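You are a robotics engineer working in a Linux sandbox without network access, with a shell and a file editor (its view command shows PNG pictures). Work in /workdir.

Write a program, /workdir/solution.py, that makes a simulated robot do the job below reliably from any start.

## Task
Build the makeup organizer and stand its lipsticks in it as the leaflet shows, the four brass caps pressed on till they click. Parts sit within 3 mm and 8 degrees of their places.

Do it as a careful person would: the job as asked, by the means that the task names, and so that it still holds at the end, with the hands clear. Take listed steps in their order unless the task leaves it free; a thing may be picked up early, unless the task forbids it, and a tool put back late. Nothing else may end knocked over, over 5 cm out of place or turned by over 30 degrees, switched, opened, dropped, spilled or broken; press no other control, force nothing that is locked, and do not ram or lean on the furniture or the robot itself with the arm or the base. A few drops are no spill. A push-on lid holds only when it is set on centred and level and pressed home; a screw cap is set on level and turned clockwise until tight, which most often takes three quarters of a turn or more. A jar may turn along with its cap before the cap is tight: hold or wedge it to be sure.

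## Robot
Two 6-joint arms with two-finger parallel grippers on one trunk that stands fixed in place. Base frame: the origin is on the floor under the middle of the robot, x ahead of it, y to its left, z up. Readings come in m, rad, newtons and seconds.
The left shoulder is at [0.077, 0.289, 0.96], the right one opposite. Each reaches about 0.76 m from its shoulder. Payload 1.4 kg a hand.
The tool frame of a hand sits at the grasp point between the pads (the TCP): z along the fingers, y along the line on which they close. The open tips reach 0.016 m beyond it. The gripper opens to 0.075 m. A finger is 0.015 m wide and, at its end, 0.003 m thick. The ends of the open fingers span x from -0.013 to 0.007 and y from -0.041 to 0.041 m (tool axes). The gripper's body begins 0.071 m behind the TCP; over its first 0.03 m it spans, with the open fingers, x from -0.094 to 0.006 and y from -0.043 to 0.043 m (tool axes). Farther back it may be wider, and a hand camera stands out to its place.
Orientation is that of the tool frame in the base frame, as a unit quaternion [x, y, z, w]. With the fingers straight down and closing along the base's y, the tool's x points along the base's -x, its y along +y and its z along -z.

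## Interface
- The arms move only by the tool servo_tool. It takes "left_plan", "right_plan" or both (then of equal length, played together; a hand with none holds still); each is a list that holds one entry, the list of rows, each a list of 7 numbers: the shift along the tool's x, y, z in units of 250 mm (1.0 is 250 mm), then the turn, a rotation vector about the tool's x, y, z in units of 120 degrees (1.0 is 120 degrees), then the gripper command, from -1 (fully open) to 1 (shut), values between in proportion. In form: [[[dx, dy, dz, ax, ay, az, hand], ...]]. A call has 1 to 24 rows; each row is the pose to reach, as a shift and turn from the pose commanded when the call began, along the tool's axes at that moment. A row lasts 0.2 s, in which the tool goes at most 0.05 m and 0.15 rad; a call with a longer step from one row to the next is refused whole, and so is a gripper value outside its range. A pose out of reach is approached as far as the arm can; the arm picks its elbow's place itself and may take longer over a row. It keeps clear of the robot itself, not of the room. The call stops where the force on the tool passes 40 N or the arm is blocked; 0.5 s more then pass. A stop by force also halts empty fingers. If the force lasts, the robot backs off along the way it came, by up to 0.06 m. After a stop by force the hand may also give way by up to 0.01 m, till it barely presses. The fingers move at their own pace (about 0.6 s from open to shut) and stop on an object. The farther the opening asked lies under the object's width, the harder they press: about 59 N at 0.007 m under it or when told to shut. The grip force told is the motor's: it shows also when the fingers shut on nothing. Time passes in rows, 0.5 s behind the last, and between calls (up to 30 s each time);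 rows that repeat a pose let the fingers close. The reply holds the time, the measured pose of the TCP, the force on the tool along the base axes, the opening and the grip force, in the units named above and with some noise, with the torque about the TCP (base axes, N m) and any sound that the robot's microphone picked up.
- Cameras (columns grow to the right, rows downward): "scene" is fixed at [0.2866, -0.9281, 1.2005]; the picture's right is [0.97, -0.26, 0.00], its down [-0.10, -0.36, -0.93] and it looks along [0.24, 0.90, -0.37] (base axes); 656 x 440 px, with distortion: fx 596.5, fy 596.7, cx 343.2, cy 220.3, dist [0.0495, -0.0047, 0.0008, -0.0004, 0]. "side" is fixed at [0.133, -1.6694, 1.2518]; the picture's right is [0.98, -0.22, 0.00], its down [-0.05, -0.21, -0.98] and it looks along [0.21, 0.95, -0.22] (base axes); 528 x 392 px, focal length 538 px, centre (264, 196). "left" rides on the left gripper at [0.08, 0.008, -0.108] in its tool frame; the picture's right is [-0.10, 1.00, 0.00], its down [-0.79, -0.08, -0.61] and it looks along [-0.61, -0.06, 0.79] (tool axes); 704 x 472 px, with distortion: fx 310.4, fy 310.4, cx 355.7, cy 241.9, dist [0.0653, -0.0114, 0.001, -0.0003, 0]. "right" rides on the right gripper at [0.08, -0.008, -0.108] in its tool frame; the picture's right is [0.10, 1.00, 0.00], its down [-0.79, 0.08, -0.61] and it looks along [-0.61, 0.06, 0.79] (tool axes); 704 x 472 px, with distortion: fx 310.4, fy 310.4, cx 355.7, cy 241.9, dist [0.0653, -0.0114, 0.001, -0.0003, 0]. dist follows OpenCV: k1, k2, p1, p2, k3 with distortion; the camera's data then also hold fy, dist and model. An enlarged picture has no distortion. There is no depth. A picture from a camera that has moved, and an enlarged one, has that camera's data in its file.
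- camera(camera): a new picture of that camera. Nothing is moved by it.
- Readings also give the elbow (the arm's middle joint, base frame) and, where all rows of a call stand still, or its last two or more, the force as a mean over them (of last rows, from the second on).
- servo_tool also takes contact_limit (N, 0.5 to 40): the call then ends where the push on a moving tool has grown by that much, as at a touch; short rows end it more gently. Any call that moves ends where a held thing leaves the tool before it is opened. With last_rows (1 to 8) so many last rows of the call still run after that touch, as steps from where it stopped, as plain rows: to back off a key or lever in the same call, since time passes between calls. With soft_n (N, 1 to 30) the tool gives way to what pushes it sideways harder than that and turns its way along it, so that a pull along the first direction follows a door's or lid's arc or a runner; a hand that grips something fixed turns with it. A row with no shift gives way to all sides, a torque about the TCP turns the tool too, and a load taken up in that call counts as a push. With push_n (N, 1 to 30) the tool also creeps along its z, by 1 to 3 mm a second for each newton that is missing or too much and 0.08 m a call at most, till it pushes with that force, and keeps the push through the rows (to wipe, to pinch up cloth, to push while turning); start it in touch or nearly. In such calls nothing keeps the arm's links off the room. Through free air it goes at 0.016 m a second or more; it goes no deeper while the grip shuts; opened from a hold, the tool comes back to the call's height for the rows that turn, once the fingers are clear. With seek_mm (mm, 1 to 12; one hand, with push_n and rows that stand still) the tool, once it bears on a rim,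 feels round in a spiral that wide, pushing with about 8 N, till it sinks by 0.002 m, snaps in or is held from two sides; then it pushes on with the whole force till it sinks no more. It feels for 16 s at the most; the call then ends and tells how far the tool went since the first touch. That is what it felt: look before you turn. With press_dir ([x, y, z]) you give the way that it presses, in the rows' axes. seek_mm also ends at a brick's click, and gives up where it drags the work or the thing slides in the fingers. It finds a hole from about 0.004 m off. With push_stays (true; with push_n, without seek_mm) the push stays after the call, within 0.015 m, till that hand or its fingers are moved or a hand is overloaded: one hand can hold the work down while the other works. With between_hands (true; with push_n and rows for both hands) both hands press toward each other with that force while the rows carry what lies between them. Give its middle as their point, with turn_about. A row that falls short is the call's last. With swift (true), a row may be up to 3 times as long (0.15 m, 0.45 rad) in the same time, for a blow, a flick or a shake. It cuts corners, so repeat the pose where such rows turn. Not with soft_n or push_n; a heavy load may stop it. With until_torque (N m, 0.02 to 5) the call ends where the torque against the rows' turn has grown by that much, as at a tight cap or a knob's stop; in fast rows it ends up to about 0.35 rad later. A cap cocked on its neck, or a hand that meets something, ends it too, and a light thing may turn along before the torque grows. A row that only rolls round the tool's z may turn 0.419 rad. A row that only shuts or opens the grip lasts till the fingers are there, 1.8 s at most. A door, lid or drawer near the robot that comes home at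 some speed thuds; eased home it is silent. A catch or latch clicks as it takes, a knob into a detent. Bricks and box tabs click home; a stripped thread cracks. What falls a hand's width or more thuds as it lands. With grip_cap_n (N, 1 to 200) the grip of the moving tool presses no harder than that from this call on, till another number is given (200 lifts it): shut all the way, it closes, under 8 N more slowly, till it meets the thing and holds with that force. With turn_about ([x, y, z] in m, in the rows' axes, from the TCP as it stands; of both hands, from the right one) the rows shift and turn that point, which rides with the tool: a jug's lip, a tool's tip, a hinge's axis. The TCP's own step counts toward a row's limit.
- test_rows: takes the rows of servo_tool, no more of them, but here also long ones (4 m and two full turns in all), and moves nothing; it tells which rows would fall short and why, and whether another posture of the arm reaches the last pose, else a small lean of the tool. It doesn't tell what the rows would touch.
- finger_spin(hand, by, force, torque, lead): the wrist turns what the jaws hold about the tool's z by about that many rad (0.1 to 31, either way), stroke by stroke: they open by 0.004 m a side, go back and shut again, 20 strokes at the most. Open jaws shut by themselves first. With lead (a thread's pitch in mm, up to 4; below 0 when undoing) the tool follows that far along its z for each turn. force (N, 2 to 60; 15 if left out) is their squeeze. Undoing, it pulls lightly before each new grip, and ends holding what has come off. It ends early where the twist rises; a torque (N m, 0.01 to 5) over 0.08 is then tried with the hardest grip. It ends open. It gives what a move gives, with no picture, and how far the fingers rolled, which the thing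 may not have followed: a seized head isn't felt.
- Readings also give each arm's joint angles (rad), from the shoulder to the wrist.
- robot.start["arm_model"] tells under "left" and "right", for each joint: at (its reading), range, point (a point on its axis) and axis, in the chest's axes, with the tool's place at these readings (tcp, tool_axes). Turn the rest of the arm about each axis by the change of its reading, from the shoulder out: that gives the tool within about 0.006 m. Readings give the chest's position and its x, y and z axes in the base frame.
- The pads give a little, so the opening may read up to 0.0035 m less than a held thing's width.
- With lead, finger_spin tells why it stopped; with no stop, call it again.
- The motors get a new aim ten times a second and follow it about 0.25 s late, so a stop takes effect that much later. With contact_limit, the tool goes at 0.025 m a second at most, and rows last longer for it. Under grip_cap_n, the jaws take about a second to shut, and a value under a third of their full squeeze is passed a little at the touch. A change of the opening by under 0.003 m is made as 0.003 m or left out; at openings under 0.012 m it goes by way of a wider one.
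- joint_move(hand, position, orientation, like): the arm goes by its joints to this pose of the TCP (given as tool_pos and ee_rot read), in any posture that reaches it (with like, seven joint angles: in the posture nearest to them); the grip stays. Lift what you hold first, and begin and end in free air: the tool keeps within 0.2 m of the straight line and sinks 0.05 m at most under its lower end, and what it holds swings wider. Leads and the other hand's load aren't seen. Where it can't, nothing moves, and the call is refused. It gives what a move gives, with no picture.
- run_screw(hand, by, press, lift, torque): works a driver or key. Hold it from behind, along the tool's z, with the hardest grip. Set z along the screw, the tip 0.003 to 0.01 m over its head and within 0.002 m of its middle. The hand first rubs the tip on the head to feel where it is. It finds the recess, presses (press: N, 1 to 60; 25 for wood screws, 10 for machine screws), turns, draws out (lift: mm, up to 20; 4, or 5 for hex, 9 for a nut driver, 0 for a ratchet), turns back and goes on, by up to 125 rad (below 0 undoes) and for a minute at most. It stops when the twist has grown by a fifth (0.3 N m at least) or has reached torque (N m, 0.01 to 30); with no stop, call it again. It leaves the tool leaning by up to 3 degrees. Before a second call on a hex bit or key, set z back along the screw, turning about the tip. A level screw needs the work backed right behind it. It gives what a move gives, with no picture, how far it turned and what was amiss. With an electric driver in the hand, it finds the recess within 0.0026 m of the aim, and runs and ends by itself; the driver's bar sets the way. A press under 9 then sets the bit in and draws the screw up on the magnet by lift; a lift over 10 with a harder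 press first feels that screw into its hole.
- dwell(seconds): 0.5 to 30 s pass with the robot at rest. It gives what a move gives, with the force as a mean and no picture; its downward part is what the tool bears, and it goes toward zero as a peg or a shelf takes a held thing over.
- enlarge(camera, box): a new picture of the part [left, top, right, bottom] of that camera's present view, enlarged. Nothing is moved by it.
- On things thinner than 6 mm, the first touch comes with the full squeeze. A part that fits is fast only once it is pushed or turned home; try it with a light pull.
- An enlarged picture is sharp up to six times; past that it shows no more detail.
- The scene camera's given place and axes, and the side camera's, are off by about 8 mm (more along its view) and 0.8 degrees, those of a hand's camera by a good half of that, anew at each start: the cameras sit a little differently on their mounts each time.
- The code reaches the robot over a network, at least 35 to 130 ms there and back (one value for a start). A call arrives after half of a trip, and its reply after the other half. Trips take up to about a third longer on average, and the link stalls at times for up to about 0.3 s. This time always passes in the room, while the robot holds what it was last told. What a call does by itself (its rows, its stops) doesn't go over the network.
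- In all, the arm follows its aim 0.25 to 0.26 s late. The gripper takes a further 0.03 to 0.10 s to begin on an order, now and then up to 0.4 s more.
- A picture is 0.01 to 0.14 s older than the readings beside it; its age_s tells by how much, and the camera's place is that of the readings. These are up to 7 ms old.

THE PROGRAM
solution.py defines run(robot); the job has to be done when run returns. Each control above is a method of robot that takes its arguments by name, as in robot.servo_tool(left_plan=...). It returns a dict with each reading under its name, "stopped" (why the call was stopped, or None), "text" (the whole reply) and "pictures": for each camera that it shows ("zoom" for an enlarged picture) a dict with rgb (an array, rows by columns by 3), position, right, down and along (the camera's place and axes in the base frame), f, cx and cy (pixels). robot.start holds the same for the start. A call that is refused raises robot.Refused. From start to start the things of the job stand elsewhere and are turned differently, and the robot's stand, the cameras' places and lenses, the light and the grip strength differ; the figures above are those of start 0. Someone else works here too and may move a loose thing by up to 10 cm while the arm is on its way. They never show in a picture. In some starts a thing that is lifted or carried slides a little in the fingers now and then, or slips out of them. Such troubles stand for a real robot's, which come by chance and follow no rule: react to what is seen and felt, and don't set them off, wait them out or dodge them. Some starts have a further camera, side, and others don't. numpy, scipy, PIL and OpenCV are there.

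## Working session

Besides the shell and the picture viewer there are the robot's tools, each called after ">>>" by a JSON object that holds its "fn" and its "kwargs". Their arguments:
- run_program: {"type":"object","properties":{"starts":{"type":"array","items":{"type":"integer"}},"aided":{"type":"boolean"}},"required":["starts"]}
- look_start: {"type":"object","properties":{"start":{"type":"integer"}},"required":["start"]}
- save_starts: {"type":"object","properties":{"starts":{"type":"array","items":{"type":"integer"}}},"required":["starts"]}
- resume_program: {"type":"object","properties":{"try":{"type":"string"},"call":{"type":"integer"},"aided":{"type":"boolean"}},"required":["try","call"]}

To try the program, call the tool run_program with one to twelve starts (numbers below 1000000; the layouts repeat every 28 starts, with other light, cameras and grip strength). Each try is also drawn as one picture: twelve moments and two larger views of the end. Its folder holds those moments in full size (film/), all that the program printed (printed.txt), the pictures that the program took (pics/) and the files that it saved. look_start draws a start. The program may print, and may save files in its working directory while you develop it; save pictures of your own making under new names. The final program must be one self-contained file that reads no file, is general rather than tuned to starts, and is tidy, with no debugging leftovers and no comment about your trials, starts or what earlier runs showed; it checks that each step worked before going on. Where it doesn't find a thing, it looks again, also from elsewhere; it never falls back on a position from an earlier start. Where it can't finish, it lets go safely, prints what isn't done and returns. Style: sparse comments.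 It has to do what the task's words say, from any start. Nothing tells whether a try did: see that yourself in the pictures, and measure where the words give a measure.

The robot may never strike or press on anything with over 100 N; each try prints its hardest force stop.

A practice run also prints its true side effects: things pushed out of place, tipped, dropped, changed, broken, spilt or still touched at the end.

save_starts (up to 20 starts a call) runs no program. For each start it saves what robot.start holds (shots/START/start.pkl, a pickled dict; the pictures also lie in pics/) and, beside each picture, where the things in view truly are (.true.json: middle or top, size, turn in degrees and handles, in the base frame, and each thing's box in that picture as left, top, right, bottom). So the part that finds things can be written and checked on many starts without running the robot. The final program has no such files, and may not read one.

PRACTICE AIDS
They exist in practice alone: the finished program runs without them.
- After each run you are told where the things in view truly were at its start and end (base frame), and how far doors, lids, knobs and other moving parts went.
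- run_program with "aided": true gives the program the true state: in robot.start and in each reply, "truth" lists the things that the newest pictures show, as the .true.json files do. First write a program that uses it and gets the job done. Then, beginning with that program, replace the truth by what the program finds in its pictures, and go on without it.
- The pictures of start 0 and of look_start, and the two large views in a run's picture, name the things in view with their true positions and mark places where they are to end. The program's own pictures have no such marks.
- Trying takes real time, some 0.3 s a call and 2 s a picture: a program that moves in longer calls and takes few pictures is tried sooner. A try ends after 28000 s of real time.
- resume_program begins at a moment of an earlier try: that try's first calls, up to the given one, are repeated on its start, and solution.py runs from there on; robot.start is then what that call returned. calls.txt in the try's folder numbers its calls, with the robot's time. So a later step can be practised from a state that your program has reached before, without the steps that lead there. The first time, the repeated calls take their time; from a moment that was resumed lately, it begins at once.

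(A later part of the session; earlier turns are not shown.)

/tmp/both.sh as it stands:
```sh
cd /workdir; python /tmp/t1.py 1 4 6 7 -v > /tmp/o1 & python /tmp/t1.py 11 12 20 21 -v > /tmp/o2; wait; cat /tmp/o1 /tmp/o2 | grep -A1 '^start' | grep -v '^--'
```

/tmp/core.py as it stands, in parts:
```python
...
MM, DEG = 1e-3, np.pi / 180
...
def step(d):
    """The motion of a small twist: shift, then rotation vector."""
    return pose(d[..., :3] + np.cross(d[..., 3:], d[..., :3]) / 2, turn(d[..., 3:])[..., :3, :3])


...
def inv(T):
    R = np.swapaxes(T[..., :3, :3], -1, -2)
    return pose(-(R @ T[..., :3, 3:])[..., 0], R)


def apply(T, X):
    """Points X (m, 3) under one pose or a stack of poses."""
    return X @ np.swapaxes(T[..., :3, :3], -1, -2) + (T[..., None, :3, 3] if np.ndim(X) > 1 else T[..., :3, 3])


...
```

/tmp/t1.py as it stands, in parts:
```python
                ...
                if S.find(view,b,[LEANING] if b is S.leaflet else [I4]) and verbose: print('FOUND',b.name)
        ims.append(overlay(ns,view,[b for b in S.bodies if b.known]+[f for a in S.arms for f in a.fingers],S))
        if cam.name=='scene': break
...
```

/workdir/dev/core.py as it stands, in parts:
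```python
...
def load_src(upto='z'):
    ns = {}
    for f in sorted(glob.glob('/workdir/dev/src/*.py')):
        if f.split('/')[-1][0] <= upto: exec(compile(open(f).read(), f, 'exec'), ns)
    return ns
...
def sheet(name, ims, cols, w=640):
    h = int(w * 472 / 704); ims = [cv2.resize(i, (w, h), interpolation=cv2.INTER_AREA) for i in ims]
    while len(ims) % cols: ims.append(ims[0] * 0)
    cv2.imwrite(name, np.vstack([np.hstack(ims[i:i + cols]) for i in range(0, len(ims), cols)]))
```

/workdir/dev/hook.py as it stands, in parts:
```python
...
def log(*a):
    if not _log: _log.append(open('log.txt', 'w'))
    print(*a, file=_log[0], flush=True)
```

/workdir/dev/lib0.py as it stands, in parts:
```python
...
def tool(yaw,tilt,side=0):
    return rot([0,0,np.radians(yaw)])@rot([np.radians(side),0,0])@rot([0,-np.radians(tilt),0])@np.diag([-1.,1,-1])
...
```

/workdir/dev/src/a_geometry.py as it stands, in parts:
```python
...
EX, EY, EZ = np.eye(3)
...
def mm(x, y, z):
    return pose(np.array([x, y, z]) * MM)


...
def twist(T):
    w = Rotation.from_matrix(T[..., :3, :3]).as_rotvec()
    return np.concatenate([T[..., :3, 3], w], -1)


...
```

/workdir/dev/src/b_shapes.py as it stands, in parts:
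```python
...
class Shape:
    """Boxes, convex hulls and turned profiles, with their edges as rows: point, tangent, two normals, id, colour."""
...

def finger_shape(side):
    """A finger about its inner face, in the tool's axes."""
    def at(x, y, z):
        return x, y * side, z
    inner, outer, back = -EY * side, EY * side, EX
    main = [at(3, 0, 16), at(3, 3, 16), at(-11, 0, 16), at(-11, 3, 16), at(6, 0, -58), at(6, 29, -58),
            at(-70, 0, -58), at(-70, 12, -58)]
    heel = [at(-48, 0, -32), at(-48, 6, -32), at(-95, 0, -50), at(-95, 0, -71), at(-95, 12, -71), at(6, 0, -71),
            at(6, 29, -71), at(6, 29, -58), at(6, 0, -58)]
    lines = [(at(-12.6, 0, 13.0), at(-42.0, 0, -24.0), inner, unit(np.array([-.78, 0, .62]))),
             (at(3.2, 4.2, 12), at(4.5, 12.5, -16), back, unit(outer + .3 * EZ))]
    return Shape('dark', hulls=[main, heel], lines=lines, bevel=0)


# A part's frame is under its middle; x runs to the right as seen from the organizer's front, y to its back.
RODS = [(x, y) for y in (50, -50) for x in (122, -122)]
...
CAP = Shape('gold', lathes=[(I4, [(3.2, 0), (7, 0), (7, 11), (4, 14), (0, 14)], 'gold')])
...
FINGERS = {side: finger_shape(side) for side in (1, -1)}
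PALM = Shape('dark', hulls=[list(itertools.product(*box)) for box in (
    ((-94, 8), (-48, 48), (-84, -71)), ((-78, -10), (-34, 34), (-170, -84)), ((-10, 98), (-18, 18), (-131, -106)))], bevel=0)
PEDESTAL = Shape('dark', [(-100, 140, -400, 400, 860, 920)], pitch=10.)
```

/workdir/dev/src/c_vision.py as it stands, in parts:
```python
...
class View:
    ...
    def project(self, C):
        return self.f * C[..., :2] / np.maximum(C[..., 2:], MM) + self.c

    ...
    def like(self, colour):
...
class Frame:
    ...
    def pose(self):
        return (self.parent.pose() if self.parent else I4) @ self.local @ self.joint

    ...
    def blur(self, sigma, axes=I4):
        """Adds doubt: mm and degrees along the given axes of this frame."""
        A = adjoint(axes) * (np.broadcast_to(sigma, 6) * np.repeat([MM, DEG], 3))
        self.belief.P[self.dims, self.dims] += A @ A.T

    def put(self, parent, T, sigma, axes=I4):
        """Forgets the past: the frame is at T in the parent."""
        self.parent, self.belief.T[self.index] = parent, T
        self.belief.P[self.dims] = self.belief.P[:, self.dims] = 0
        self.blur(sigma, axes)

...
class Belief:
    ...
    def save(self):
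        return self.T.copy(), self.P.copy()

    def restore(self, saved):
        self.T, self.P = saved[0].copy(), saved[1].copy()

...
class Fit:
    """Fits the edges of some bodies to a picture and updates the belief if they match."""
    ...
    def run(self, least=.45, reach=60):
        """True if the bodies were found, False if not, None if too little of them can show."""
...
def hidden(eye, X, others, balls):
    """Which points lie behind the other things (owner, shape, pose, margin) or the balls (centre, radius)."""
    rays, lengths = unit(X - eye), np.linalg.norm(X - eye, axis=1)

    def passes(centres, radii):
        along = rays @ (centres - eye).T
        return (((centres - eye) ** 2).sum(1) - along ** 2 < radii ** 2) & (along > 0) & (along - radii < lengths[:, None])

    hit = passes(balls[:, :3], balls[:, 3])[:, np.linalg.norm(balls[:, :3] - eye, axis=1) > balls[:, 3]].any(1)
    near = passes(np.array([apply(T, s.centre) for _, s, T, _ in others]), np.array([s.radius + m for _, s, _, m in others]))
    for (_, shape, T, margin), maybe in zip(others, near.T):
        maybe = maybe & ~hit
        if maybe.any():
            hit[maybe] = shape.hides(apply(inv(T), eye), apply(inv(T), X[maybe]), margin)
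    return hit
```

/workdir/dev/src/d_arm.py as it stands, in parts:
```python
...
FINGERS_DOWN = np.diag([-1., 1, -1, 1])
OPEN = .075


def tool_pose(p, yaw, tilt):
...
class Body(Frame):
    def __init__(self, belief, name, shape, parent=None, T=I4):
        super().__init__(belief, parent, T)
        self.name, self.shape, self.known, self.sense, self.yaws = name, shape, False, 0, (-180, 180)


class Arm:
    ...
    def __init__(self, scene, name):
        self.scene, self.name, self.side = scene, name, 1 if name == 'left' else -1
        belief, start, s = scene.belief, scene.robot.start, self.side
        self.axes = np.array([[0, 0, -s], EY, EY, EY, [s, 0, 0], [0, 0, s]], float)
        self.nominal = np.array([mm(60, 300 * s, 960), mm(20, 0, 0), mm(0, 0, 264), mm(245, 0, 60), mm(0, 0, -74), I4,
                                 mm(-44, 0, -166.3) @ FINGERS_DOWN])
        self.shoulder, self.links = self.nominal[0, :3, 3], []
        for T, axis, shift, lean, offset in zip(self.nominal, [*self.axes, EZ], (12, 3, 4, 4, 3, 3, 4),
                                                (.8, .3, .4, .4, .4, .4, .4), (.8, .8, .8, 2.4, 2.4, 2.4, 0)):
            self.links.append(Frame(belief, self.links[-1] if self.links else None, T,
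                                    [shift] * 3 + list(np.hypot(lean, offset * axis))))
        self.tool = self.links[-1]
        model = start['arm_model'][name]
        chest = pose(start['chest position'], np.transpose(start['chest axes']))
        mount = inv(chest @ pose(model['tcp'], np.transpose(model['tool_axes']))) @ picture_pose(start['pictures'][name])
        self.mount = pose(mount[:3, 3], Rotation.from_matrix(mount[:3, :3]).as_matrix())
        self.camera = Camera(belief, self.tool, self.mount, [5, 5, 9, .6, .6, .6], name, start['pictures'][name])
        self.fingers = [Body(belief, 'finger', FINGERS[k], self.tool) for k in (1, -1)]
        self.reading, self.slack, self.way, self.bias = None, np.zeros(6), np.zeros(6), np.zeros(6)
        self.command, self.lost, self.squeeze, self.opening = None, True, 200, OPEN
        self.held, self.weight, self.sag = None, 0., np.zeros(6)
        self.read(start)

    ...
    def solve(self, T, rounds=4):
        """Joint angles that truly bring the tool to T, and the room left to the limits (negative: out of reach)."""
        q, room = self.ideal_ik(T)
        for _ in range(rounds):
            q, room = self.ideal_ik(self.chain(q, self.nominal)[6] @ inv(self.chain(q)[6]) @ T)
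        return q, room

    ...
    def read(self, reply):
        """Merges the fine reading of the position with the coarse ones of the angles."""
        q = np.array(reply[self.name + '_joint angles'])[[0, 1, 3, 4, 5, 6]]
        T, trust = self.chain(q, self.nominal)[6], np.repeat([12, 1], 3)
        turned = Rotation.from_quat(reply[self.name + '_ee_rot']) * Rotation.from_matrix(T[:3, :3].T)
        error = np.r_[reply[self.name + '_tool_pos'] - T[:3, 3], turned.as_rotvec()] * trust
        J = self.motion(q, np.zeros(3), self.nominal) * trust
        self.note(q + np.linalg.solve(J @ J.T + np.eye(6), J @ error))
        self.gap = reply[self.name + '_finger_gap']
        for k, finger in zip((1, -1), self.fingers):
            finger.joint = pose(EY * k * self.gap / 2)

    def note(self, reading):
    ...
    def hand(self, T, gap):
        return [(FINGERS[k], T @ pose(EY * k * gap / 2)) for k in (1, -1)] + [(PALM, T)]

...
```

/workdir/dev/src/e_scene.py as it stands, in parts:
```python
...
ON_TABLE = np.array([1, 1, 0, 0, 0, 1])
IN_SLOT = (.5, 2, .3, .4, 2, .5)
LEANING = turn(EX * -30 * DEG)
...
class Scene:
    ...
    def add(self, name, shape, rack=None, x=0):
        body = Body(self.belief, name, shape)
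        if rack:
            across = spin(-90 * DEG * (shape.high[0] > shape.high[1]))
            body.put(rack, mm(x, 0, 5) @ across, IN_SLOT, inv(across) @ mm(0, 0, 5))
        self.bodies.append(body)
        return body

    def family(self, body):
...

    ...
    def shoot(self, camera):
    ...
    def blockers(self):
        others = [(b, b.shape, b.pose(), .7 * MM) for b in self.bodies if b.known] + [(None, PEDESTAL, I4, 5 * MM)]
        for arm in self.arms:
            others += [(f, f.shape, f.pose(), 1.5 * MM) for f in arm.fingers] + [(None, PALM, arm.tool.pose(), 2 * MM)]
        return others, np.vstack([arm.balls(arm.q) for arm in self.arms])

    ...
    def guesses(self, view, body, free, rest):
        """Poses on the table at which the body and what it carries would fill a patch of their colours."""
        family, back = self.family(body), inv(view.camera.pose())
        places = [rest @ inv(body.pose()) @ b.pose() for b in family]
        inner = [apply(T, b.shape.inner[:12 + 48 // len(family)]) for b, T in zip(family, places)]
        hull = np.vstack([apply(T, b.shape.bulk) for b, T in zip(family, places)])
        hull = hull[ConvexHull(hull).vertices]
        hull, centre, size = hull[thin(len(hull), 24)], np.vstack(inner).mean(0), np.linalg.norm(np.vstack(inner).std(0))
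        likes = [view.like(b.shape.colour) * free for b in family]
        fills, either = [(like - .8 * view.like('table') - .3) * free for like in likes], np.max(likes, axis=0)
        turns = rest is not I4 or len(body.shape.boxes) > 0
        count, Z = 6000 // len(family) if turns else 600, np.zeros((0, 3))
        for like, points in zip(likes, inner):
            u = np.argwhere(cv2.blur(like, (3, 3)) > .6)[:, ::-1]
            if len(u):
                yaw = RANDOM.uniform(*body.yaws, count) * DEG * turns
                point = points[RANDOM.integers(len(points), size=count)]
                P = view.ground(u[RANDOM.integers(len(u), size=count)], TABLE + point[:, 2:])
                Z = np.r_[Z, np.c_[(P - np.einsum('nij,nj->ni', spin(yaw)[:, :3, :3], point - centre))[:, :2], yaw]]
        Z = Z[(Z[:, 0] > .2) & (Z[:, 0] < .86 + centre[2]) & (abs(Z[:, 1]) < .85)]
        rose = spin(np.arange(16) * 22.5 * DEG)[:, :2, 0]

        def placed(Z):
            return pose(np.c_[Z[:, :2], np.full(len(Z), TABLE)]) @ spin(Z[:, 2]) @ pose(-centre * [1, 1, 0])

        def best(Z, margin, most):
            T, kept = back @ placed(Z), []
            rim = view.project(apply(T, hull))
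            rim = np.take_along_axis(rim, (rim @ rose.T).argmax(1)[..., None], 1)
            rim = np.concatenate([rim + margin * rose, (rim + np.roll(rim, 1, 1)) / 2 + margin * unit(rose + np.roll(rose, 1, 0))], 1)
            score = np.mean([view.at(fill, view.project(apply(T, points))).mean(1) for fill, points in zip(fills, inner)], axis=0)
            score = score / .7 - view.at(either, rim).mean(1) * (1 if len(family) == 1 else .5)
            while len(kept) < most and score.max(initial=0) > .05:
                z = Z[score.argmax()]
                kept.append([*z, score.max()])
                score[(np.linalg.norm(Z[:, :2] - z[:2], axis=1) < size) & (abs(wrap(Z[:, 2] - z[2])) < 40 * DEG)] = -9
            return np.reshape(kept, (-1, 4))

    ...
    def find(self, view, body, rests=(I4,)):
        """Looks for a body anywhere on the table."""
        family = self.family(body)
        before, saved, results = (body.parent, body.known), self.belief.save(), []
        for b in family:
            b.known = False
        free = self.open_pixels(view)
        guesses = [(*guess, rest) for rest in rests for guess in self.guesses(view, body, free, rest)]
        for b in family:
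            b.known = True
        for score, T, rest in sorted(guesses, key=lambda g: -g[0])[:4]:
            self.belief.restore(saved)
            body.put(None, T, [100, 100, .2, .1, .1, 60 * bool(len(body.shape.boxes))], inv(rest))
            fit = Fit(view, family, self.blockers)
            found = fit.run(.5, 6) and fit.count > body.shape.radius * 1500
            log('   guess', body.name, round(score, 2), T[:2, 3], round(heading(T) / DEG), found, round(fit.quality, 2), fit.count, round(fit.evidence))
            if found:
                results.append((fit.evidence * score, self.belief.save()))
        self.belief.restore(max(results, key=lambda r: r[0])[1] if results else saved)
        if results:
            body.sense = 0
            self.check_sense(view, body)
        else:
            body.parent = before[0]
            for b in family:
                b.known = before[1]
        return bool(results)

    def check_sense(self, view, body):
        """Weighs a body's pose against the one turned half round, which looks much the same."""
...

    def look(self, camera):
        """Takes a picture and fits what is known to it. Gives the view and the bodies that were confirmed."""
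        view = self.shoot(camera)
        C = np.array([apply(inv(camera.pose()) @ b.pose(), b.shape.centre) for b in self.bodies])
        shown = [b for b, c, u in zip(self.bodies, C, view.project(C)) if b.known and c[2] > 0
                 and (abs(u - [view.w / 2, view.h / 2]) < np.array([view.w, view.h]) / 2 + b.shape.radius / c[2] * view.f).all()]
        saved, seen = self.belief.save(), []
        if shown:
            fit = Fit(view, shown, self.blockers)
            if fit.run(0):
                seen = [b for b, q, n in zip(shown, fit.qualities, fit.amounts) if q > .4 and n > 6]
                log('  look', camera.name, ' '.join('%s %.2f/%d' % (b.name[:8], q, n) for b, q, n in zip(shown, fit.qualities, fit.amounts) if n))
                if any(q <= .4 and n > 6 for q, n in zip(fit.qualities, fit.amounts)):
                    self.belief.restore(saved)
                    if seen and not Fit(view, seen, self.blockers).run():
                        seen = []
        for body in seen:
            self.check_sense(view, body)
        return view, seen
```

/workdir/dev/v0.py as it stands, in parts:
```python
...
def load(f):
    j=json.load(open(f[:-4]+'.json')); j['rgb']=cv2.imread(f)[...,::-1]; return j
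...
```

```bash
cd /workdir; cat > /tmp/fing2.py <<'E'
import sys,time; sys.path.insert(0,'/workdir/dev')
from core import *
ns=load_src(); globals().update(ns)
from scipy.optimize import least_squares
from scipy.ndimage import map_coordinates
from scipy.sparse import lil_matrix
C=pickle.load(open('/tmp/fing.pkl','rb')); data=[]
for M,L in C:
    out=[]
    for im,f,c,g in L:
        l=np.log(im.astype(np.float32)+8); ref=np.median(l[440:465,300:400].reshape(-1,3),0); d=l-ref
        m=((d.mean(2)<.3)&(abs(d[...,0]-d[...,2])<.09)&(abs(d[...,0]-d[...,1])<.07)).astype(np.uint8)
        m=cv2.morphologyEx(cv2.morphologyEx(m,cv2.MORPH_CLOSE,np.ones((3,3))),cv2.MORPH_OPEN,np.ones((3,3)))
        n,lab=cv2.connectedComponents(m); m=(lab==np.bincount(lab[440:465,300:400].ravel())[1:].argmax()+1).astype(np.uint8)
        sdf=cv2.GaussianBlur(cv2.distanceTransform(1-m,cv2.DIST_L2,5)-cv2.distanceTransform(m,cv2.DIST_L2,5),(0,0),1)
        out.append((sdf,f,c,g))
    data.append((M,out))
def model(p,g):
    A0,A1,B1=p[:3],p[3:6],p[6:9]; C0=np.array([p[9],p[11],10]); C1=np.array([p[10],p[12],-15])
    t=np.linspace(.12,.88,7)[:,None]
    P=[A0+t*(A1-A0),A1+t*(B1-A1)]+([C0+t*(C1-C0)] if g>.03 else [])+[np.array([[p[13],1.2,16]]*3)]
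    P=np.vstack(P)*MM+[0,g/2,0]
    return np.vstack([P,P*[1,-1,1]])
p0=np.array([4,2,14,4,6,-12,4,19,-42,-15,-35,0,0,3.])
def res(x):
    p=x[:14]; r=[]
    for k,(M,L) in enumerate(data):
        e=x[14+6*k:20+6*k]; B=inv(M@step(e*np.repeat([MM,DEG],3)))
        for sdf,f,c,g in L:
            X=apply(B,model(p,g)); u=f*X[:,:2]/X[:,2:]+c
            d=map_coordinates(sdf,u[:,::-1].T,order=1,mode='nearest'); r.append(np.sign(d)*np.sqrt(2*SC**2*np.log1p((d/SC)**2/2))/1.0)
        r.append(e/[4,4,7,.5,.5,.5])
    r.append([(p[2]-14)*10,(p[8]+42)*10,(p[0]-4)/2,(p[13]-p[0])/1,p[11]/.3,p[12]/1.])
    return np.concatenate(r)
x=np.r_[p0,np.zeros(6*len(data))]; SC=10
sp=lil_matrix((len(res(x)),len(x)),dtype=int); i=0
for k,(M,L) in enumerate(data):
    n=sum(len(model(p0,l[3])) for l in L)+6; sp[i:i+n,14+6*k:20+6*k]=1; i+=n
sp[:,:14]=1
for SC in (10,4,1.5,.8):
    s=least_squares(res,x,jac_sparsity=sp,max_nfev=25,diff_step=None,x_scale=1.); x=s.x
    E=x[14:].reshape(-1,6); print(SC,s.cost,x[:14],'\n  mount mean',E.mean(0),'sd',E.std(0),'rms',np.sqrt((s.fun**2).mean()))
print(E[:16])
ims=[]
for k in (0,1,4,5,20,21):
    M,L=data[k]; B=inv(M@step(E[k]*np.repeat([MM,DEG],3)))
    j=k%2 if k<16 else 0; im=C[k][1][j][0][...,::-1].copy(); sdf,f,c,g=L[j]; im=cv2.resize(im,None,fx=2,fy=2)
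    X=apply(B,model(x[:14],g)); u=f*X[:,:2]/X[:,2:]+c
    for v in u: cv2.circle(im,tuple(((v+.5)*2-.5).round().astype(int)),2,(0,255,0),-1)
    ims.append(im[330:830,330:1080])
sheet('/tmp/m.png',ims,3,600)
E
time python /tmp/fing2.py
```

```text
10 106691.23022491971 [  3.41   1.52  14.02   3.14   4.8   -6.49   1.8   20.25 -40.97  -9.83 -31.14  -0.54  -0.09   1.69] 
  mount mean [-0.04  0.09  0.22 -0.47  0.05 -0.01] sd [0.63 1.12 1.18 1.06 0.88 0.36] rms 7.394958255367381
4 31236.88930026244 [  3.4    1.59  13.88   3.13   4.84  -6.52   1.86  20.32 -41.5  -10.16 -31.65  -0.52   0.     1.66] 
  mount mean [-0.03  0.08  0.29 -0.49  0.05 -0.02] sd [0.65 1.24 1.31 1.04 0.88 0.35] rms 4.001338147534987
1.5 8928.74583981098 [  3.39   1.57  13.98   3.02   4.94  -6.71   1.97  20.24 -41.71 -10.5  -31.43  -0.52   0.03   1.72] 
  mount mean [-0.06  0.1   0.32 -0.47  0.06 -0.  ] sd [0.62 1.26 1.38 1.02 0.88 0.36] rms 2.139274900246985
0.8 3942.327679117117 [  3.4    1.51  13.98   2.98   5.05  -6.97   2.13  20.13 -41.85 -10.97 -30.93  -0.42  -0.05   1.74] 
  mount mean [-0.03  0.11  0.36 -0.44  0.07 -0.  ] sd [0.62 1.34 1.56 1.   0.88 0.34] rms 1.421502817778382
[[-0.18 -0.83 -1.45 -0.1  -1.05 -0.15]
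 [ 0.25 -0.68  0.04  2.68  0.32  0.58]
 [-0.01 -0.61 -1.99  1.46 -0.5  -0.09]
 [ 0.55 -0.15  0.62 -1.19  0.42 -0.27]
 [ 0.14  0.75  2.49 -2.68  0.06 -0.23]
 [-0.22  5.57  2.87 -0.42 -0.37  0.34]
 [-0.09 -0.28 -1.85  0.68 -2.    0.4 ]
 [ 0.23  0.47 -2.58  0.02 -0.29  0.18]
 [ 0.02 -0.34  4.14  0.   -0.78  0.41]
 [-0.77 -0.05 -1.8  -0.33 -0.88  0.12]
 [-0.33 -4.93 -2.7   0.07 -0.44  0.02]
 [ 0.25 -0.69  0.39  0.57  1.66 -0.09]
 [-0.62 -0.85  0.51  0.25 -0.35  0.23]
 [ 1.07 -0.13  1.68 -1.26  0.22 -0.25]
 [ 0.07 -0.93  1.94 -1.   -1.23 -0.11]
 [-0.16  1.16 -0.18 -2.12 -0.07 -0.35]]
real	0m22.945s
user	0m22.684s
sys	0m0.426s
```

View /tmp/m.png

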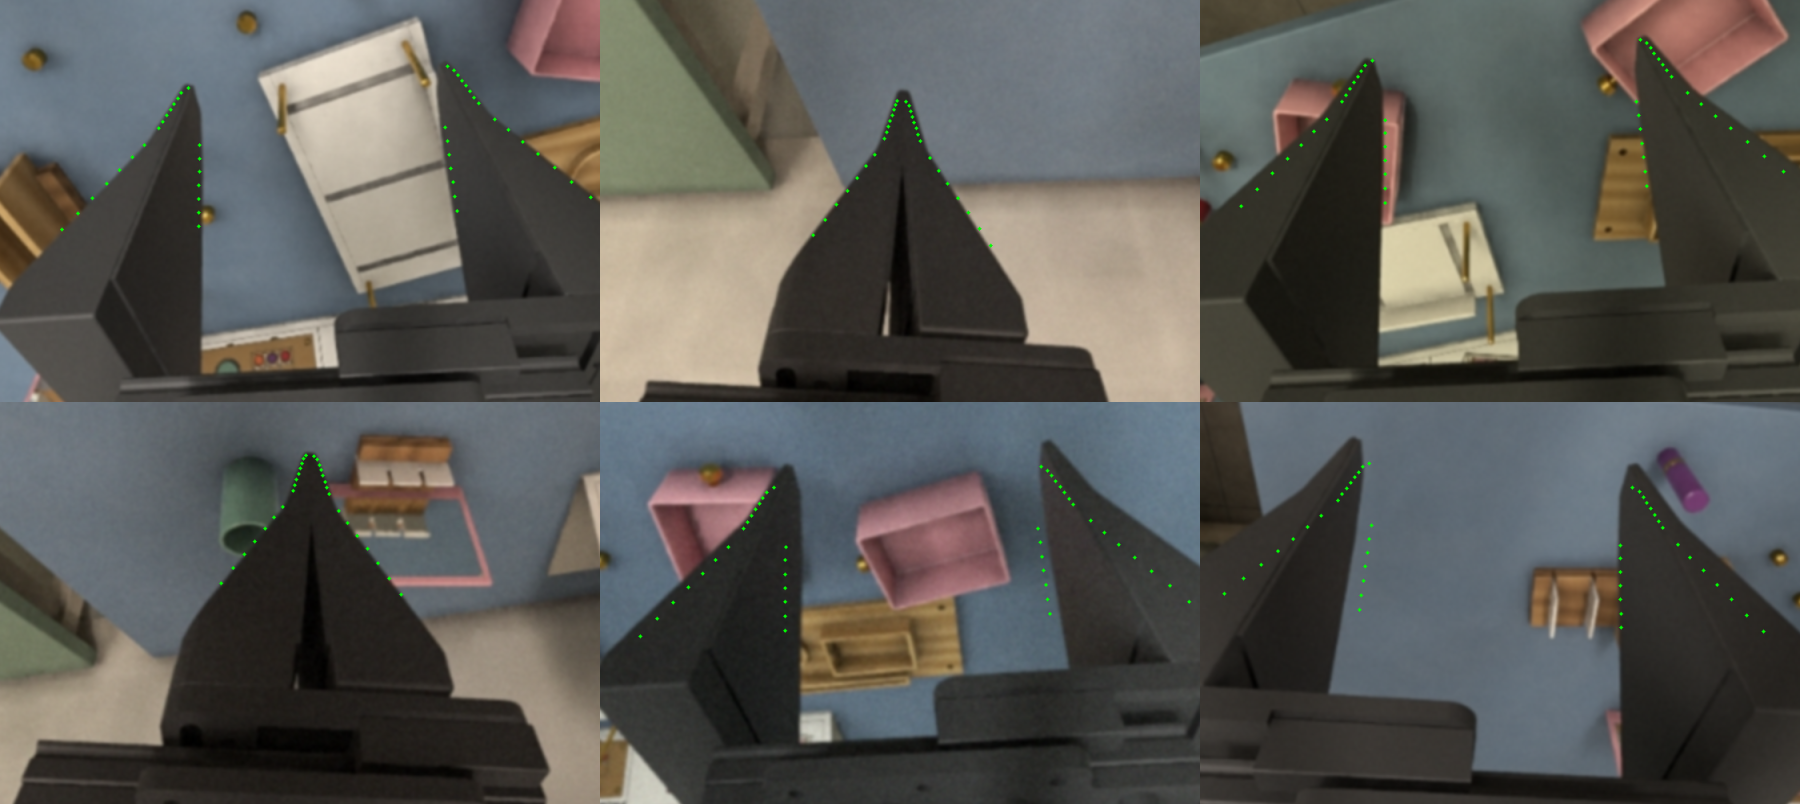

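```bash
cd /workdir; python - <<'E'
s=open('/tmp/fing2.py').read()
a=s.index("def res(x):"); b=s.index("print(E[:16])")
s=s[:a]+'''
def rk(k,p,e):
    M,L=data[k]; B=inv(M@step(e*np.repeat([MM,DEG],3))); r=[]
    for sdf,f,c,g in L:
        X=apply(B,model(p,g)); u=f*X[:,:2]/X[:,2:]+c
        r.append(map_coordinates(sdf,u[:,::-1].T,order=1,mode='nearest'))
    return np.concatenate(r)
x=np.r_[p0,np.zeros(6*len(data))]; N=len(x)
Pm=np.zeros((6,N)); Pm[0,2]=10;Pm[1,8]=10;Pm[2,0]=1/2;Pm[3,13]=1;Pm[3,0]=-1;Pm[4,11]=1/.3;Pm[5,12]=1; Pb=np.array([140,-420,2,0,0,0])
for it,SC in enumerate([20]*5+[8]*4+[3]*4+[1.5]*4+[.8]*5):
    A=Pm.T@Pm; b=Pm.T@(Pb-Pm@x); good=[]
    for k in range(len(data)):
        idx=np.r_[:14,14+6*k:20+6*k]; z=x[idx]; r=rk(k,z[:14],z[14:]); good.append(np.mean(abs(r)<1))
        J=np.array([(rk(k,(z+d)[:14],(z+d)[14:])-rk(k,(z-d)[:14],(z-d)[14:]))/.2 for d in np.eye(20)*.1]).T
        if it<9 or (it>12 and good[-1]<.5): J[:,:14]=0
        w=1/(1+(r/SC)**2)**2/(1+SC/3)**2
        A[np.ix_(idx,idx)]+=J.T@(J*w[:,None]); b[idx]-=J.T@(w*r)
        W=1/np.array([4,4,7,.5,.5,.5])**2; A[idx[14:],idx[14:]]+=W; b[idx[14:]]-=W*z[14:]
    x=x+np.linalg.solve(A+np.eye(N)*1e-3,b)
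    E=x[14:].reshape(-1,6); good=np.array(good)
print(x[:14],'\\n  mount mean',E[good>.5].mean(0),'sd',E[good>.5].std(0),'good',good)
'''+s[b:]
open('/tmp/fing2.py','w').write(s)
E
time python /tmp/fing2.py
```

```text
[  4.67   1.69  14.     4.88   5.84  -9.58   5.01  19.55 -42.   -14.97 -33.52  -0.25   0.18   4.52] 
  mount mean [ 0.04 -0.92  3.99  0.03  0.02 -0.01] sd [2.53 2.71 6.02 0.19 0.18 0.25] good [0.87 0.95 0.78 0.7  0.79 0.59 0.87 0.65 0.79 0.66 0.1  0.85 0.85 0.7  0.84 0.74 0.88 0.92 0.54 0.81 0.73 0.92 0.88 0.81 0.9  0.88 0.79 0.96 0.96 0.9  0.85 0.96 0.83 0.83 0.75 0.92 0.85 0.92 0.73 0.75 0.75 0.85 0.67
 0.81 0.62 0.81 0.69 1.   0.85 0.   0.83 0.77]
[[-3.23 -3.63 -2.65 -0.49  0.17  0.07]
 [ 2.04 -7.03 -2.1   0.29 -0.44  0.  ]
 [-1.89 -3.51 -9.6   0.44  0.25 -0.5 ]
 [ 1.23  0.12  5.76  0.01  0.21 -0.18]
 [-0.48  4.08  7.86  0.02  0.29 -0.33]
 [-0.23  3.54  5.08 -0.15 -0.26  0.37]
 [-5.22 -3.61 -1.84  0.09  0.08  0.29]
 [ 0.29 -0.08 -5.14  0.35 -0.24  0.17]
 [-1.89 -2.54  6.21 -0.01 -0.07  0.39]
 [-1.84  0.53 -7.09  0.13 -0.26  0.35]
 [-3.51 -9.65 -7.86  0.51 -0.21 -0.17]
 [ 3.7  -4.74  4.87  0.07  0.23 -0.05]
 [-2.13 -2.75  1.36  0.3   0.2   0.39]
 [ 2.27 -0.9  13.21 -0.2  -0.14 -0.31]
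 [-2.65 -1.69 11.63 -0.02 -0.05 -0.37]
 [-0.38  2.93  2.97 -0.26  0.1  -0.62]]
real	0m12.622s
user	0m14.595s
sys	0m0.316s
```

View /tmp/m.png

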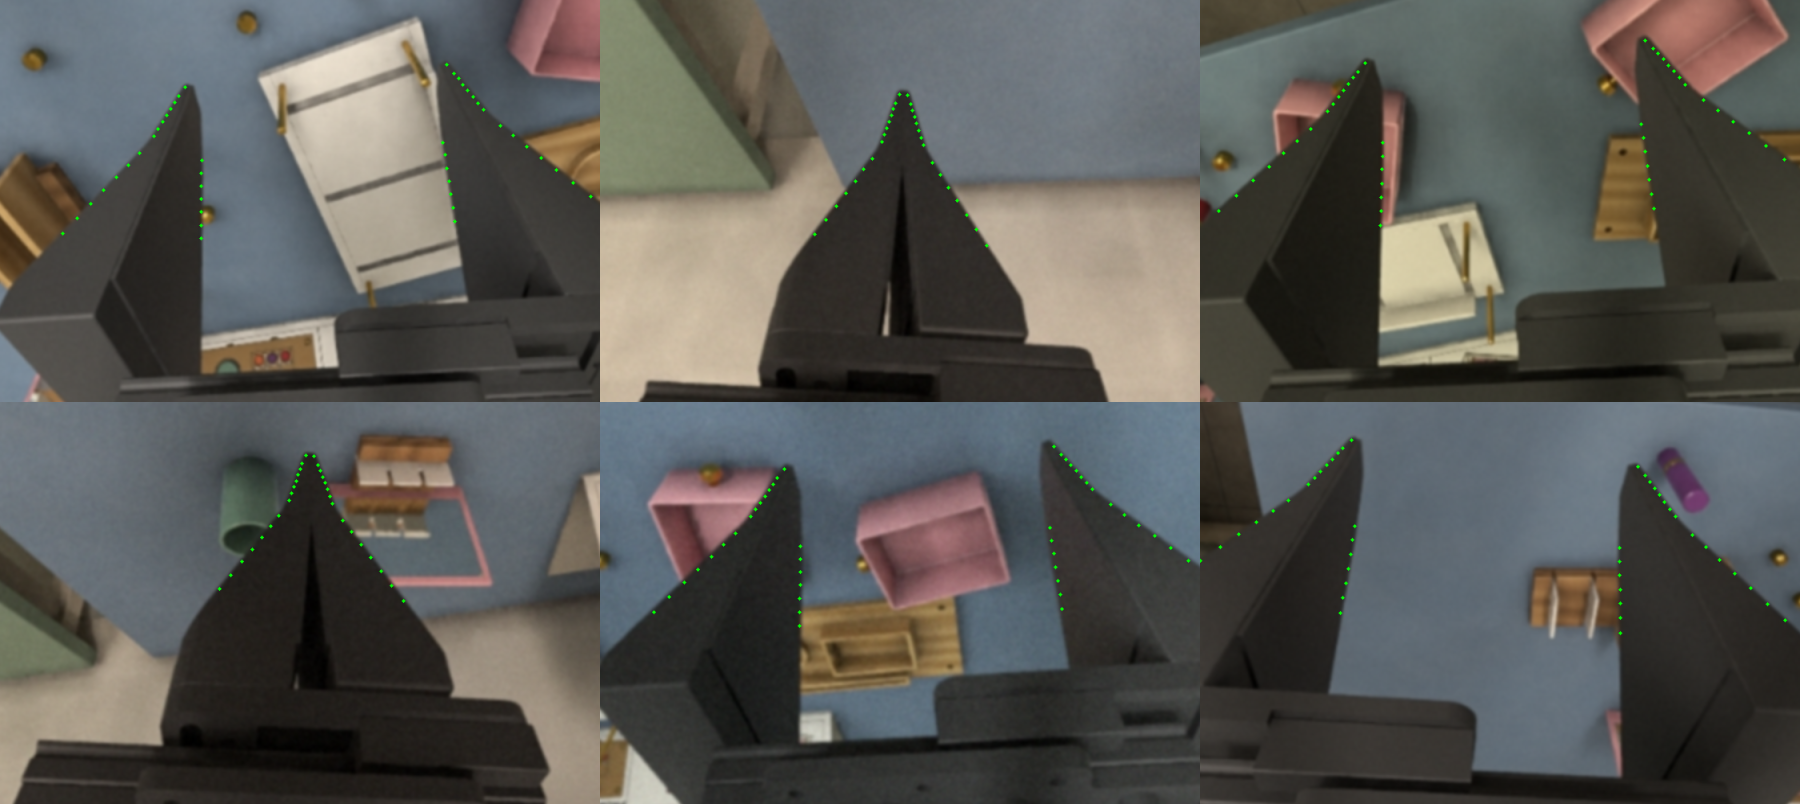

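```bash
cd /workdir; sed -i 's|P=np.vstack(P)\*MM+\[0,g/2,0\]|P=np.vstack(P)*MM+[0,g/2*(1+p[11]/37.5),0]|; s|C0=np.array(\[p\[9\],p\[11\],10\]); C1=np.array(\[p\[10\],p\[12\],-15\])|C0=np.array([p[9],p[12],10]); C1=np.array([p[10],p[12],-15])|; s|Pm\[4,11\]=1/.3|Pm[4,11]=1/3|' /tmp/fing2.py; sed -i 's|\[.8\]\*5|[.8]*12|' /tmp/fing2.py; python /tmp/fing2.py | head -3
```

```text
[  3.22   1.95  13.99   3.56   5.98  -9.28   3.68  19.85 -42.   -17.11 -33.73   1.44  -0.55   3.62] 
  mount mean [ 0.03 -0.21  0.95  0.01  0.03  0.  ] sd [2.6  2.81 6.34 0.19 0.17 0.25] good [0.86 0.92 0.77 0.72 0.79 0.57 0.86 0.68 0.74 0.65 0.09 0.87 0.86 0.72 0.83 0.73 0.83 0.92 0.58 0.75 0.77 0.94 0.88 0.75 0.9  0.88 0.79 0.94 0.92 0.85 0.88 0.98 0.83 0.85 0.73 0.9  0.85 0.94 0.79 0.71 0.75 0.92 0.6
 0.81 0.73 0.77 0.79 0.96 0.9  0.   0.81 0.77]
```

```bash
cd /workdir; python - <<'E'
p='/workdir/dev/src/b_shapes.py'; s=open(p).read()
old=s[s.index("def finger_shape(side):"):s.index("# A part's frame is under")]
s=s.replace(old,'''def finger_shape(side):
    """A finger about its inner face, in the tool's axes. Each section gives z, back x, front x and the two thicknesses."""
    sections = [(16, 5, -13, 3, 3), (-9, 6, -30, 6.5, 4), (-34, 6, -48, 18, 7), (-52, 6, -95, 27, 12), (-71, 6, -95, 29, 12)]
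    rings = [[(x, y * side, z) for x, thick in ((back, a), (front, b)) for y in (0, thick)] for z, back, front, a, b in sections]
    return Shape('dark', hulls=[a + b for a, b in zip(rings, rings[1:])], bevel=0)


def finger_edges():
    """The outline of the open fingers as the hand's camera sees it."""
    lines = [((3.2, 40.9, 14), (3.5, 44.6, -7.5), EX, (0, 1, .3)), ((3.6, 45.7, -11), (3.7, 58.8, -42), EX, (0, 1, .3)),
             ((-17.1, 38.4, 10), (-36, 38.4, -18.5), -EY, (-.83, 0, .55))]
    return Shape('dark', lines=[np.array(line) * [1, side, 1] for line in lines for side in (1, -1)], bevel=0)


''')
s=s.replace('''    ((-94, 8), (-48, 48), (-84, -71)), ((-78''','''    ((-94, 8), (-50, 50), (-84, -69)), ((-20, 8), (-42, 42), (-69, -56)), ((-78''')
s=s.replace("PALM = Shape(","FINGER_EDGES = finger_edges()\nPALM = Shape(")
open(p,'w').write(s)
p='/workdir/dev/src/d_arm.py'; s=open(p).read()
s=s.replace("        self.fingers = [Body(belief, 'finger', FINGERS[k], self.tool) for k in (1, -1)]\n","        self.fingers, self.aligned = Body(belief, 'fingers', FINGER_EDGES, self.tool), 0\n")
s=s.replace('''        for k, finger in zip((1, -1), self.fingers):
            finger.joint = pose(EY * k * self.gap / 2)
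''','')
s=s.replace("[5, 5, 9, .6, .6, .6], name","[3.5, 3.5, 8, .6, .6, .6], name")
s=s.replace("self.name, self.shape, self.known, self.sense, self.yaws = name, shape, False, 0, (-180, 180)","self.name, self.shape, self.known, self.yaws = name, shape, False, (-180, 180)\n        self.sense, self.credit, self.play = 0, 0, LOOSE")
s=s.replace("OPEN = .075\n","OPEN = .075\nLOOSE = (8, 8, 0, 0, 0, 8)\n")
open(p,'w').write(s)
p='/workdir/dev/src/e_scene.py'; s=open(p).read()
s=s.replace("others += [(f, f.shape, f.pose(), 1.5 * MM) for f in arm.fingers] + [(None, PALM, arm.tool.pose(), 2 * MM)]","others += [(arm.fingers, shape, T, MM) for shape, T in arm.hand(arm.tool.pose(), arm.gap)]")
s=s.replace("            body.put(rack, mm(x, 0, 5) @ across, IN_SLOT, inv(across) @ mm(0, 0, 5))\n","            body.put(rack, mm(x, 0, 5) @ across, IN_SLOT, inv(across) @ mm(0, 0, 5))\n            body.play = (1, 3, .3, .5, 5, 1) if across[0, 0] > .5 else (3, 1, .3, 5, .5, 1)\n")
s=s.replace("IN_SLOT = (.5, 2, .3, .4, 2, .5)","IN_SLOT = (.4, 1, .2, .3, 1, .4)")
s=s.replace('''            score = np.mean([view.at(fill, view.project(apply(T, points))).mean(1) for fill, points in zip(fills, inner)], axis=0)
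            score = score / .7 - view.at(either, rim).mean(1) * (1 if len(family) == 1 else .5)
''','''            values = np.hstack([view.at(fill, view.project(apply(T, points))) for fill, points in zip(fills, inner)])
            score = values.mean(1) / np.maximum((values != 0).mean(1), .6) / .7 - view.at(around, rim).mean(1)
''')
s=s.replace('''        fills, either = [(like - .8 * view.like('table') - .3) * free for like in likes], np.max(likes, axis=0)
''','''        fills = [(like - .8 * view.like('table') - .3) * free for like in likes]
        around = np.max(likes, axis=0) / min(len(family), 2) + (1 - view.like('table')) * free * (.4 if body.shape is CAP else .1)
''')
s=s.replace('''        Z = Z[(Z[:, 0] > .2) & (Z[:, 0] < .86 + centre[2]) & (abs(Z[:, 1]) < .85)]
''','')
s=s.replace('''            T, kept = back @ placed(Z), []
''','''            Z = Z[(Z[:, 0] > .2) & (Z[:, 0] < .86 + centre[2]) & (abs(Z[:, 1]) < .85) & (abs(Z[:, 2] / DEG - np.mean(body.yaws)) < np.ptp(body.yaws) * .7)]
            T, kept = back @ placed(Z), []
''')
s=s.replace("found = fit.run(.5, 6) and fit.count > body.shape.radius * 1500","found = fit.run(.58, 8) and fit.evidence > min(body.shape.radius * 700, 45)")
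s=s.replace("            body.sense = 0\n","            body.sense, body.credit = 0, 1\n")
s=s[:s.index("    def look(self, camera):")]+'''    def refit(self, view, body, doubt):
        saved = self.belief.save()
        body.blur(doubt)
        if Fit(view, [b for b in self.family(body) if b.known], self.blockers).run(.55):
            return True
        self.belief.restore(saved)
        return False

    def look(self, camera):
        """Takes a picture and fits what is known to it. Gives the view and the bodies that were confirmed."""
        view = self.shoot(camera)
        for arm in self.arms:
            if arm.camera is camera and arm.aligned < 2 and arm.gap > .074:
                arm.aligned += bool(Fit(view, [arm.fingers], lambda: ([], np.zeros((0, 4)))).run(.6))
                log('  fingers', arm.aligned, twist(inv(arm.mount) @ camera.local) / np.repeat([MM, DEG], 3))
        C = np.array([apply(inv(camera.pose()) @ b.pose(), b.shape.centre) for b in self.bodies])
        shown = [b for b, c, u in zip(self.bodies, C, view.project(C)) if b.known and c[2] > 0
                 and (abs(u - [view.w / 2, view.h / 2]) < np.array([view.w, view.h]) / 2 + b.shape.radius / c[2] * view.f).all()]
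        saved, fit = self.belief.save(), Fit(view, shown, self.blockers)
        if not shown or not fit.run(0):
            return view, []
        log('  look', camera.name, ' '.join('%s %.2f/%d' % (b.name[:8], q, n) for b, q, n in zip(shown, fit.qualities, fit.amounts) if n))
        seen = [b for b, q, n in zip(shown, fit.qualities, fit.amounts) if q > .5 and n > 6]
        missed = [(b, n) for b, q, n in zip(shown, fit.qualities, fit.amounts) if q <= .5 and n > 12]
        if missed:
            self.belief.restore(saved)
            if seen and not Fit(view, seen, self.blockers).run():
                seen = []
        for body, amount in missed:
            if body.known and self.refit(view, body, body.play):
                seen.append(body)
                log('   refit', body.name)
            elif body.parent is None and amount > body.shape.radius * 1300:
                body.credit -= 1
                log('   missed', body.name, body.credit)
                if body.credit <= 0:
                    for b in self.family(body):
                        b.known = False
        for body in seen:
            body.credit = min(body.credit + 1, 2)
            self.check_sense(view, body)
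        return view, seen
'''
open(p,'w').write(s)
p='/workdir/dev/src/c_vision.py'; s=open(p).read()
s=s.replace("near = passes(np.array([apply(T, s.centre) for _, s, T, _ in others]), np.array","near = passes(np.reshape([apply(T, s.centre) for _, s, T, _ in others], (-1, 3)), np.array")
open(p,'w').write(s)
E
sed -i 's/+\[f for a in S.arms for f in a.fingers\]/+[a.fingers for a in S.arms if a.gap>.07 and a.camera is cam]/' /tmp/t1.py; bash /tmp/both.sh; cat /tmp/o1 /tmp/o2 | grep -E 'fingers|missed|refit|leaflet.*True|^start' | cut -c1-80 | tr '\n' ';'
```

```text
start 1 time 23.6
base [-33  -8   1] 2; deck [-41  -6   0] 2; drawer [-38 -11   1] 1; drawer [-44 -10   0] 2; leaflet [0.71 0.12] -92; wall rack [ 0.47 -0.13] -86; mirror rack [ 0.57 -0.14] 2; wall [-25 -11   0] 2; wall [-23 -10   0] 2; wall [-22 -11   0] 2; short  [-20 -11   0] 2; short  [-20 -11   0] 1; long d [-25  -7   0] -88; mirror [-25  -6   0] 2; cup [-16 -14   1] ; red li [-34 -15   0] ; purple [-23  -3   0] ; orange [-28 -11   0] ; cap [-211  -81    0] ; cap [-178 -182    0] ; cap [-199   85    0] ; cap [-28  -9   0] 
start 4 time 21.5
base [44 13  1] 0; deck [39 13  0] 0; drawer [42 13  1] 0; drawer [24 19  1] -180; leaflet [ 0.81 -0.06] -91; wall rack [ 0.53 -0.27] -97; mirror rack [ 0.7  -0.28] 5; wall [46 11  0] 1; wall [47 11  0] 1; wall [47 11  0] 1; short  [47 12  0] 1; short  [46 12  0] 2; long d [48 13  0] -90; mirror [46 13  0] 1; cup [49 13  1] ; red li [46 11  0] ; purple [47 10  0] ; orange [43 13 -1] ; cap [-83  69   0] ; cap [-150  103    0] ; cap [-153  -73    0] ; cap [46 12  0] 
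start 6 time 28.7
base [10  9  1] 1; deck [ 2 10  0] 1; drawer [3 8 1] 1; drawer [8 6 1] 1; leaflet [ 0.82 -0.01] -88; wall rack [ 0.49 -0.26] -70; mirror rack [ 0.74 -0.39] -16; wall [12  6  0] 1; wall [13  6  0] 1; wall [14  6  0] 1; short  [14  6  1] 1; short  [16  5  1] 1; long d [15 10  1] -89; mirror [16 11  1] 1; cup [18  9  0] ; red li [11  7  0] ; purple [10  5  0] ; orange [11 11 -1] ; cap [-24 396   0] ; cap [ 36 418   0] ; cap [17  5  0] ; cap [-35  46   0] 
start 7 time 16.4
base [-5 10  1] 0; deck [-5 10 -1] 0; drawer [-4 11  1] 0; drawer [-4 11  1] 0; leaflet [0.73 0.09] -96; wall rack [ 0.47 -0.04] -86; mirror rack [ 0.59 -0.1 ] -4; wall [-5 10  0] 0; wall [-5 10  0] 0; wall [-5  9  0] 0; short  [-5  9  0] -1; short  [-5  9  0] -1; long d [-5 10  0] -90; mirror [-6  9  0] 1; cup [-5 10  0] ; red li [-5 10  0] ; purple [-5 11  0] ; orange [-5 10  0] ; cap [-272 -137    0] ; cap [-353 -106    0] ; cap [-239 -284    0] ; cap [-5 10  0] 
start 11 time 22.5
base [-15 -10   1] 0; deck [-16 -10   0] -1; drawer [-16  -8   0] 0; drawer [-16 -10   1] 0; leaflet [0.62 0.3 ] -86; wall rack [0.4  0.02] -124; mirror rack [ 0.49 -0.04] 0; wall [-15 -10   0] 0; wall [-15 -11   0] 0; wall [-15 -10   0] 0; short  [-16 -10   0] 0; short  [-15 -10   0] 0; long d [-15 -10   0] -90; mirror [-15 -10   0] 0; cup [-16 -10   0] ; red li [-16 -10   0] ; purple [-16 -10   0] ; orange lipstick MISSING; cap [-348 -248    0] ; cap [-29 -61   0] ; cap [-15  -9   0] ; cap [  57 -128    0] 
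start 12 time 22.0
base [-17 -12   1] 0; deck [-15 -13   0] -1; drawer [-13  -9   1] -2; drawer [-11  -8   1] -1; leaflet [0.81 0.04] -93; wall rack [ 0.48 -0.07] -93; mirror rack [ 0.58 -0.16] -11; wall [-19 -11   0] 0; wall [-19 -11   0] 0; wall [-20 -11   0] 0; short  [-21 -11   0] 0; short  [-20 -11  -1] -1; long d [-19 -12  -1] -90; mirror [-20 -13   0] -1; cup [-21 -13   1] ; red li [-17 -10   0] ; purple lipstick MISSING; orange [-18 -12   0] ; cap [-95 -88   0] ; cap [ -49 -445    0] ; cap [-17 -11   0] ; cap [ -12 -466    0] 
start 20 time 21.8
base [-42  61   1] 3; deck [-60  63  -1] 3; drawer [-51  52   1] 4; drawer [-61  52   0] 2; leaflet [0.74 0.14] -84; wall rack [ 0.51 -0.24] -92; mirror rack [ 0.72 -0.2 ] 0; wall [-29  57   0] 3; wall [-32  13   0] 2; wall [-30  12   0] 2; short  [-25  58   0] 3; short  [-25  16   1] 2; long d [-31  64   0] -87; mirror [-30  67   0] 3; cup [-31  51   1] ; red li [-49  56   0] ; purple [-42  54   0] ; orange [-40  53   0] ; cap [-148  135    0] ; cap [-93  51   0] ; cap [-128   40    0] ; cap [-35  56   0] 
start 21 time 19.2
base [12 -2  1] 0; deck [10 -1  0] 0; drawer [11 -3  1] 0; drawer [11 -2  1] 0; leaflet [ 0.79 -0.03] -87; wall rack [ 0.48 -0.3 ] -96; mirror rack [ 0.69 -0.32] 12; wall [13 -2  0] 0; wall [13 -2  0] 0; wall [13 -2  0] 0; short  [14 -2  0] 1; short  [14 -2  0] 1; long d [13 -1  0] -90; mirror [13 -1  1] 1; cup MISSING; red li [12 -3  0] ; purple lipstick MISSING; orange [12 -3  0] ; cap [151 488   0] ; cap [262 234   0] ; cap [321 213   0] ; cap [263 234   0] 
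  fingers 1 [-2.97 -3.17 -6.89 -1.09  0.08  0.25];   guess leaflet 0.53 [0.71 0.15] -95 True 0.87 128 66;  fingers 1 [ 1.31 -7.81 -7.77 -0.97 -0.27 -0.34];   refit base;   refit drawer;   refit red lipstick;   refit cap;   refit cap;   refit wall rack;start 1 time 23.6;  fingers 1 [ -0.79  -4.04 -14.52  -0.91  -0.01  -0.04];  fingers 1 [ 1.69  0.01 -0.09 -1.14 -0.1  -0.44];   refit deck;   refit drawer;   refit drawer;   refit wall rack;   refit wall;   refit wall;   refit wall;   refit short divider;   refit short divider;   refit cap;   guess leaflet 0.9 [ 0.81 -0.09] -86 True 0.71 220 88;start 4 time 21.5;  fingers 1 [ 0.27  4.48  3.86 -0.9   0.07 -0.13];  fingers 1 [-1.38  4.22 -0.24 -0.94  0.05  0.21];   guess leaflet 0.89 [ 0.83 -0.06] -74 True 0.77 215 96;start 6 time 28.7;  fingers 1 [-4.79 -2.88 -7.05 -0.49 -0.06  0.33];   guess leaflet 0.86 [0.72 0.11] -97 True 0.83 143 68;  fingers 1 [ -0.32  -0.26 -10.61  -0.74  -0.15  -0.12];   refit leaflet;   refit leaflet;start 7 time 16.4;  fingers 1 [-1.9  -2.02  0.68 -0.7  -0.05  0.27];   guess leaflet 0.78 [0.6  0.29] -99 True 0.94 104 61;  fingers 1 [ -2.56   0.46 -11.3   -0.78  -0.28  -0.11];   refit cap;   missed cap 1;   refit leaflet;start 11 time 22.5;  fingers 1 [-4.09 -6.6   5.45 -0.85 -0.12  0.03];   guess leaflet 1.0 [0.78 0.05] -93 True 0.91 182 104;  fingers 1 [ 3.5  -4.83  0.03 -0.93  0.31 -0.09];start 12 time 22.0;  fingers 1 [-2.17 -2.81 -4.65 -0.76  0.32  0.38];   guess leaflet 0.76 [0.75 0.15] -90 True 0.86 118 60;   refit base;   refit drawer;   refit red lipstick;  fingers 1 [ 1.89 -0.39  7.26 -1.19 -0.09 -0.56];   refit drawer;   refit wall rack;   refit wall;   refit wall;   refit short divider;   refit short divider;   missed mirror rack 1;   refit wall;   refit short divider;   refit long divider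;   refit mirror;start 20 time 21.8;  fingers 1 [-2.33 -1.88  6.85 -1.17 -0.09 -0.22];   guess leaflet 0.61 [ 0.91 -0.06] -58 True 0.65 157 59;  fingers 1 [-0.14  4.19 -3.33 -1.03 -0.02 -0.29];   missed cap 1;start 21 time 19.2;
```

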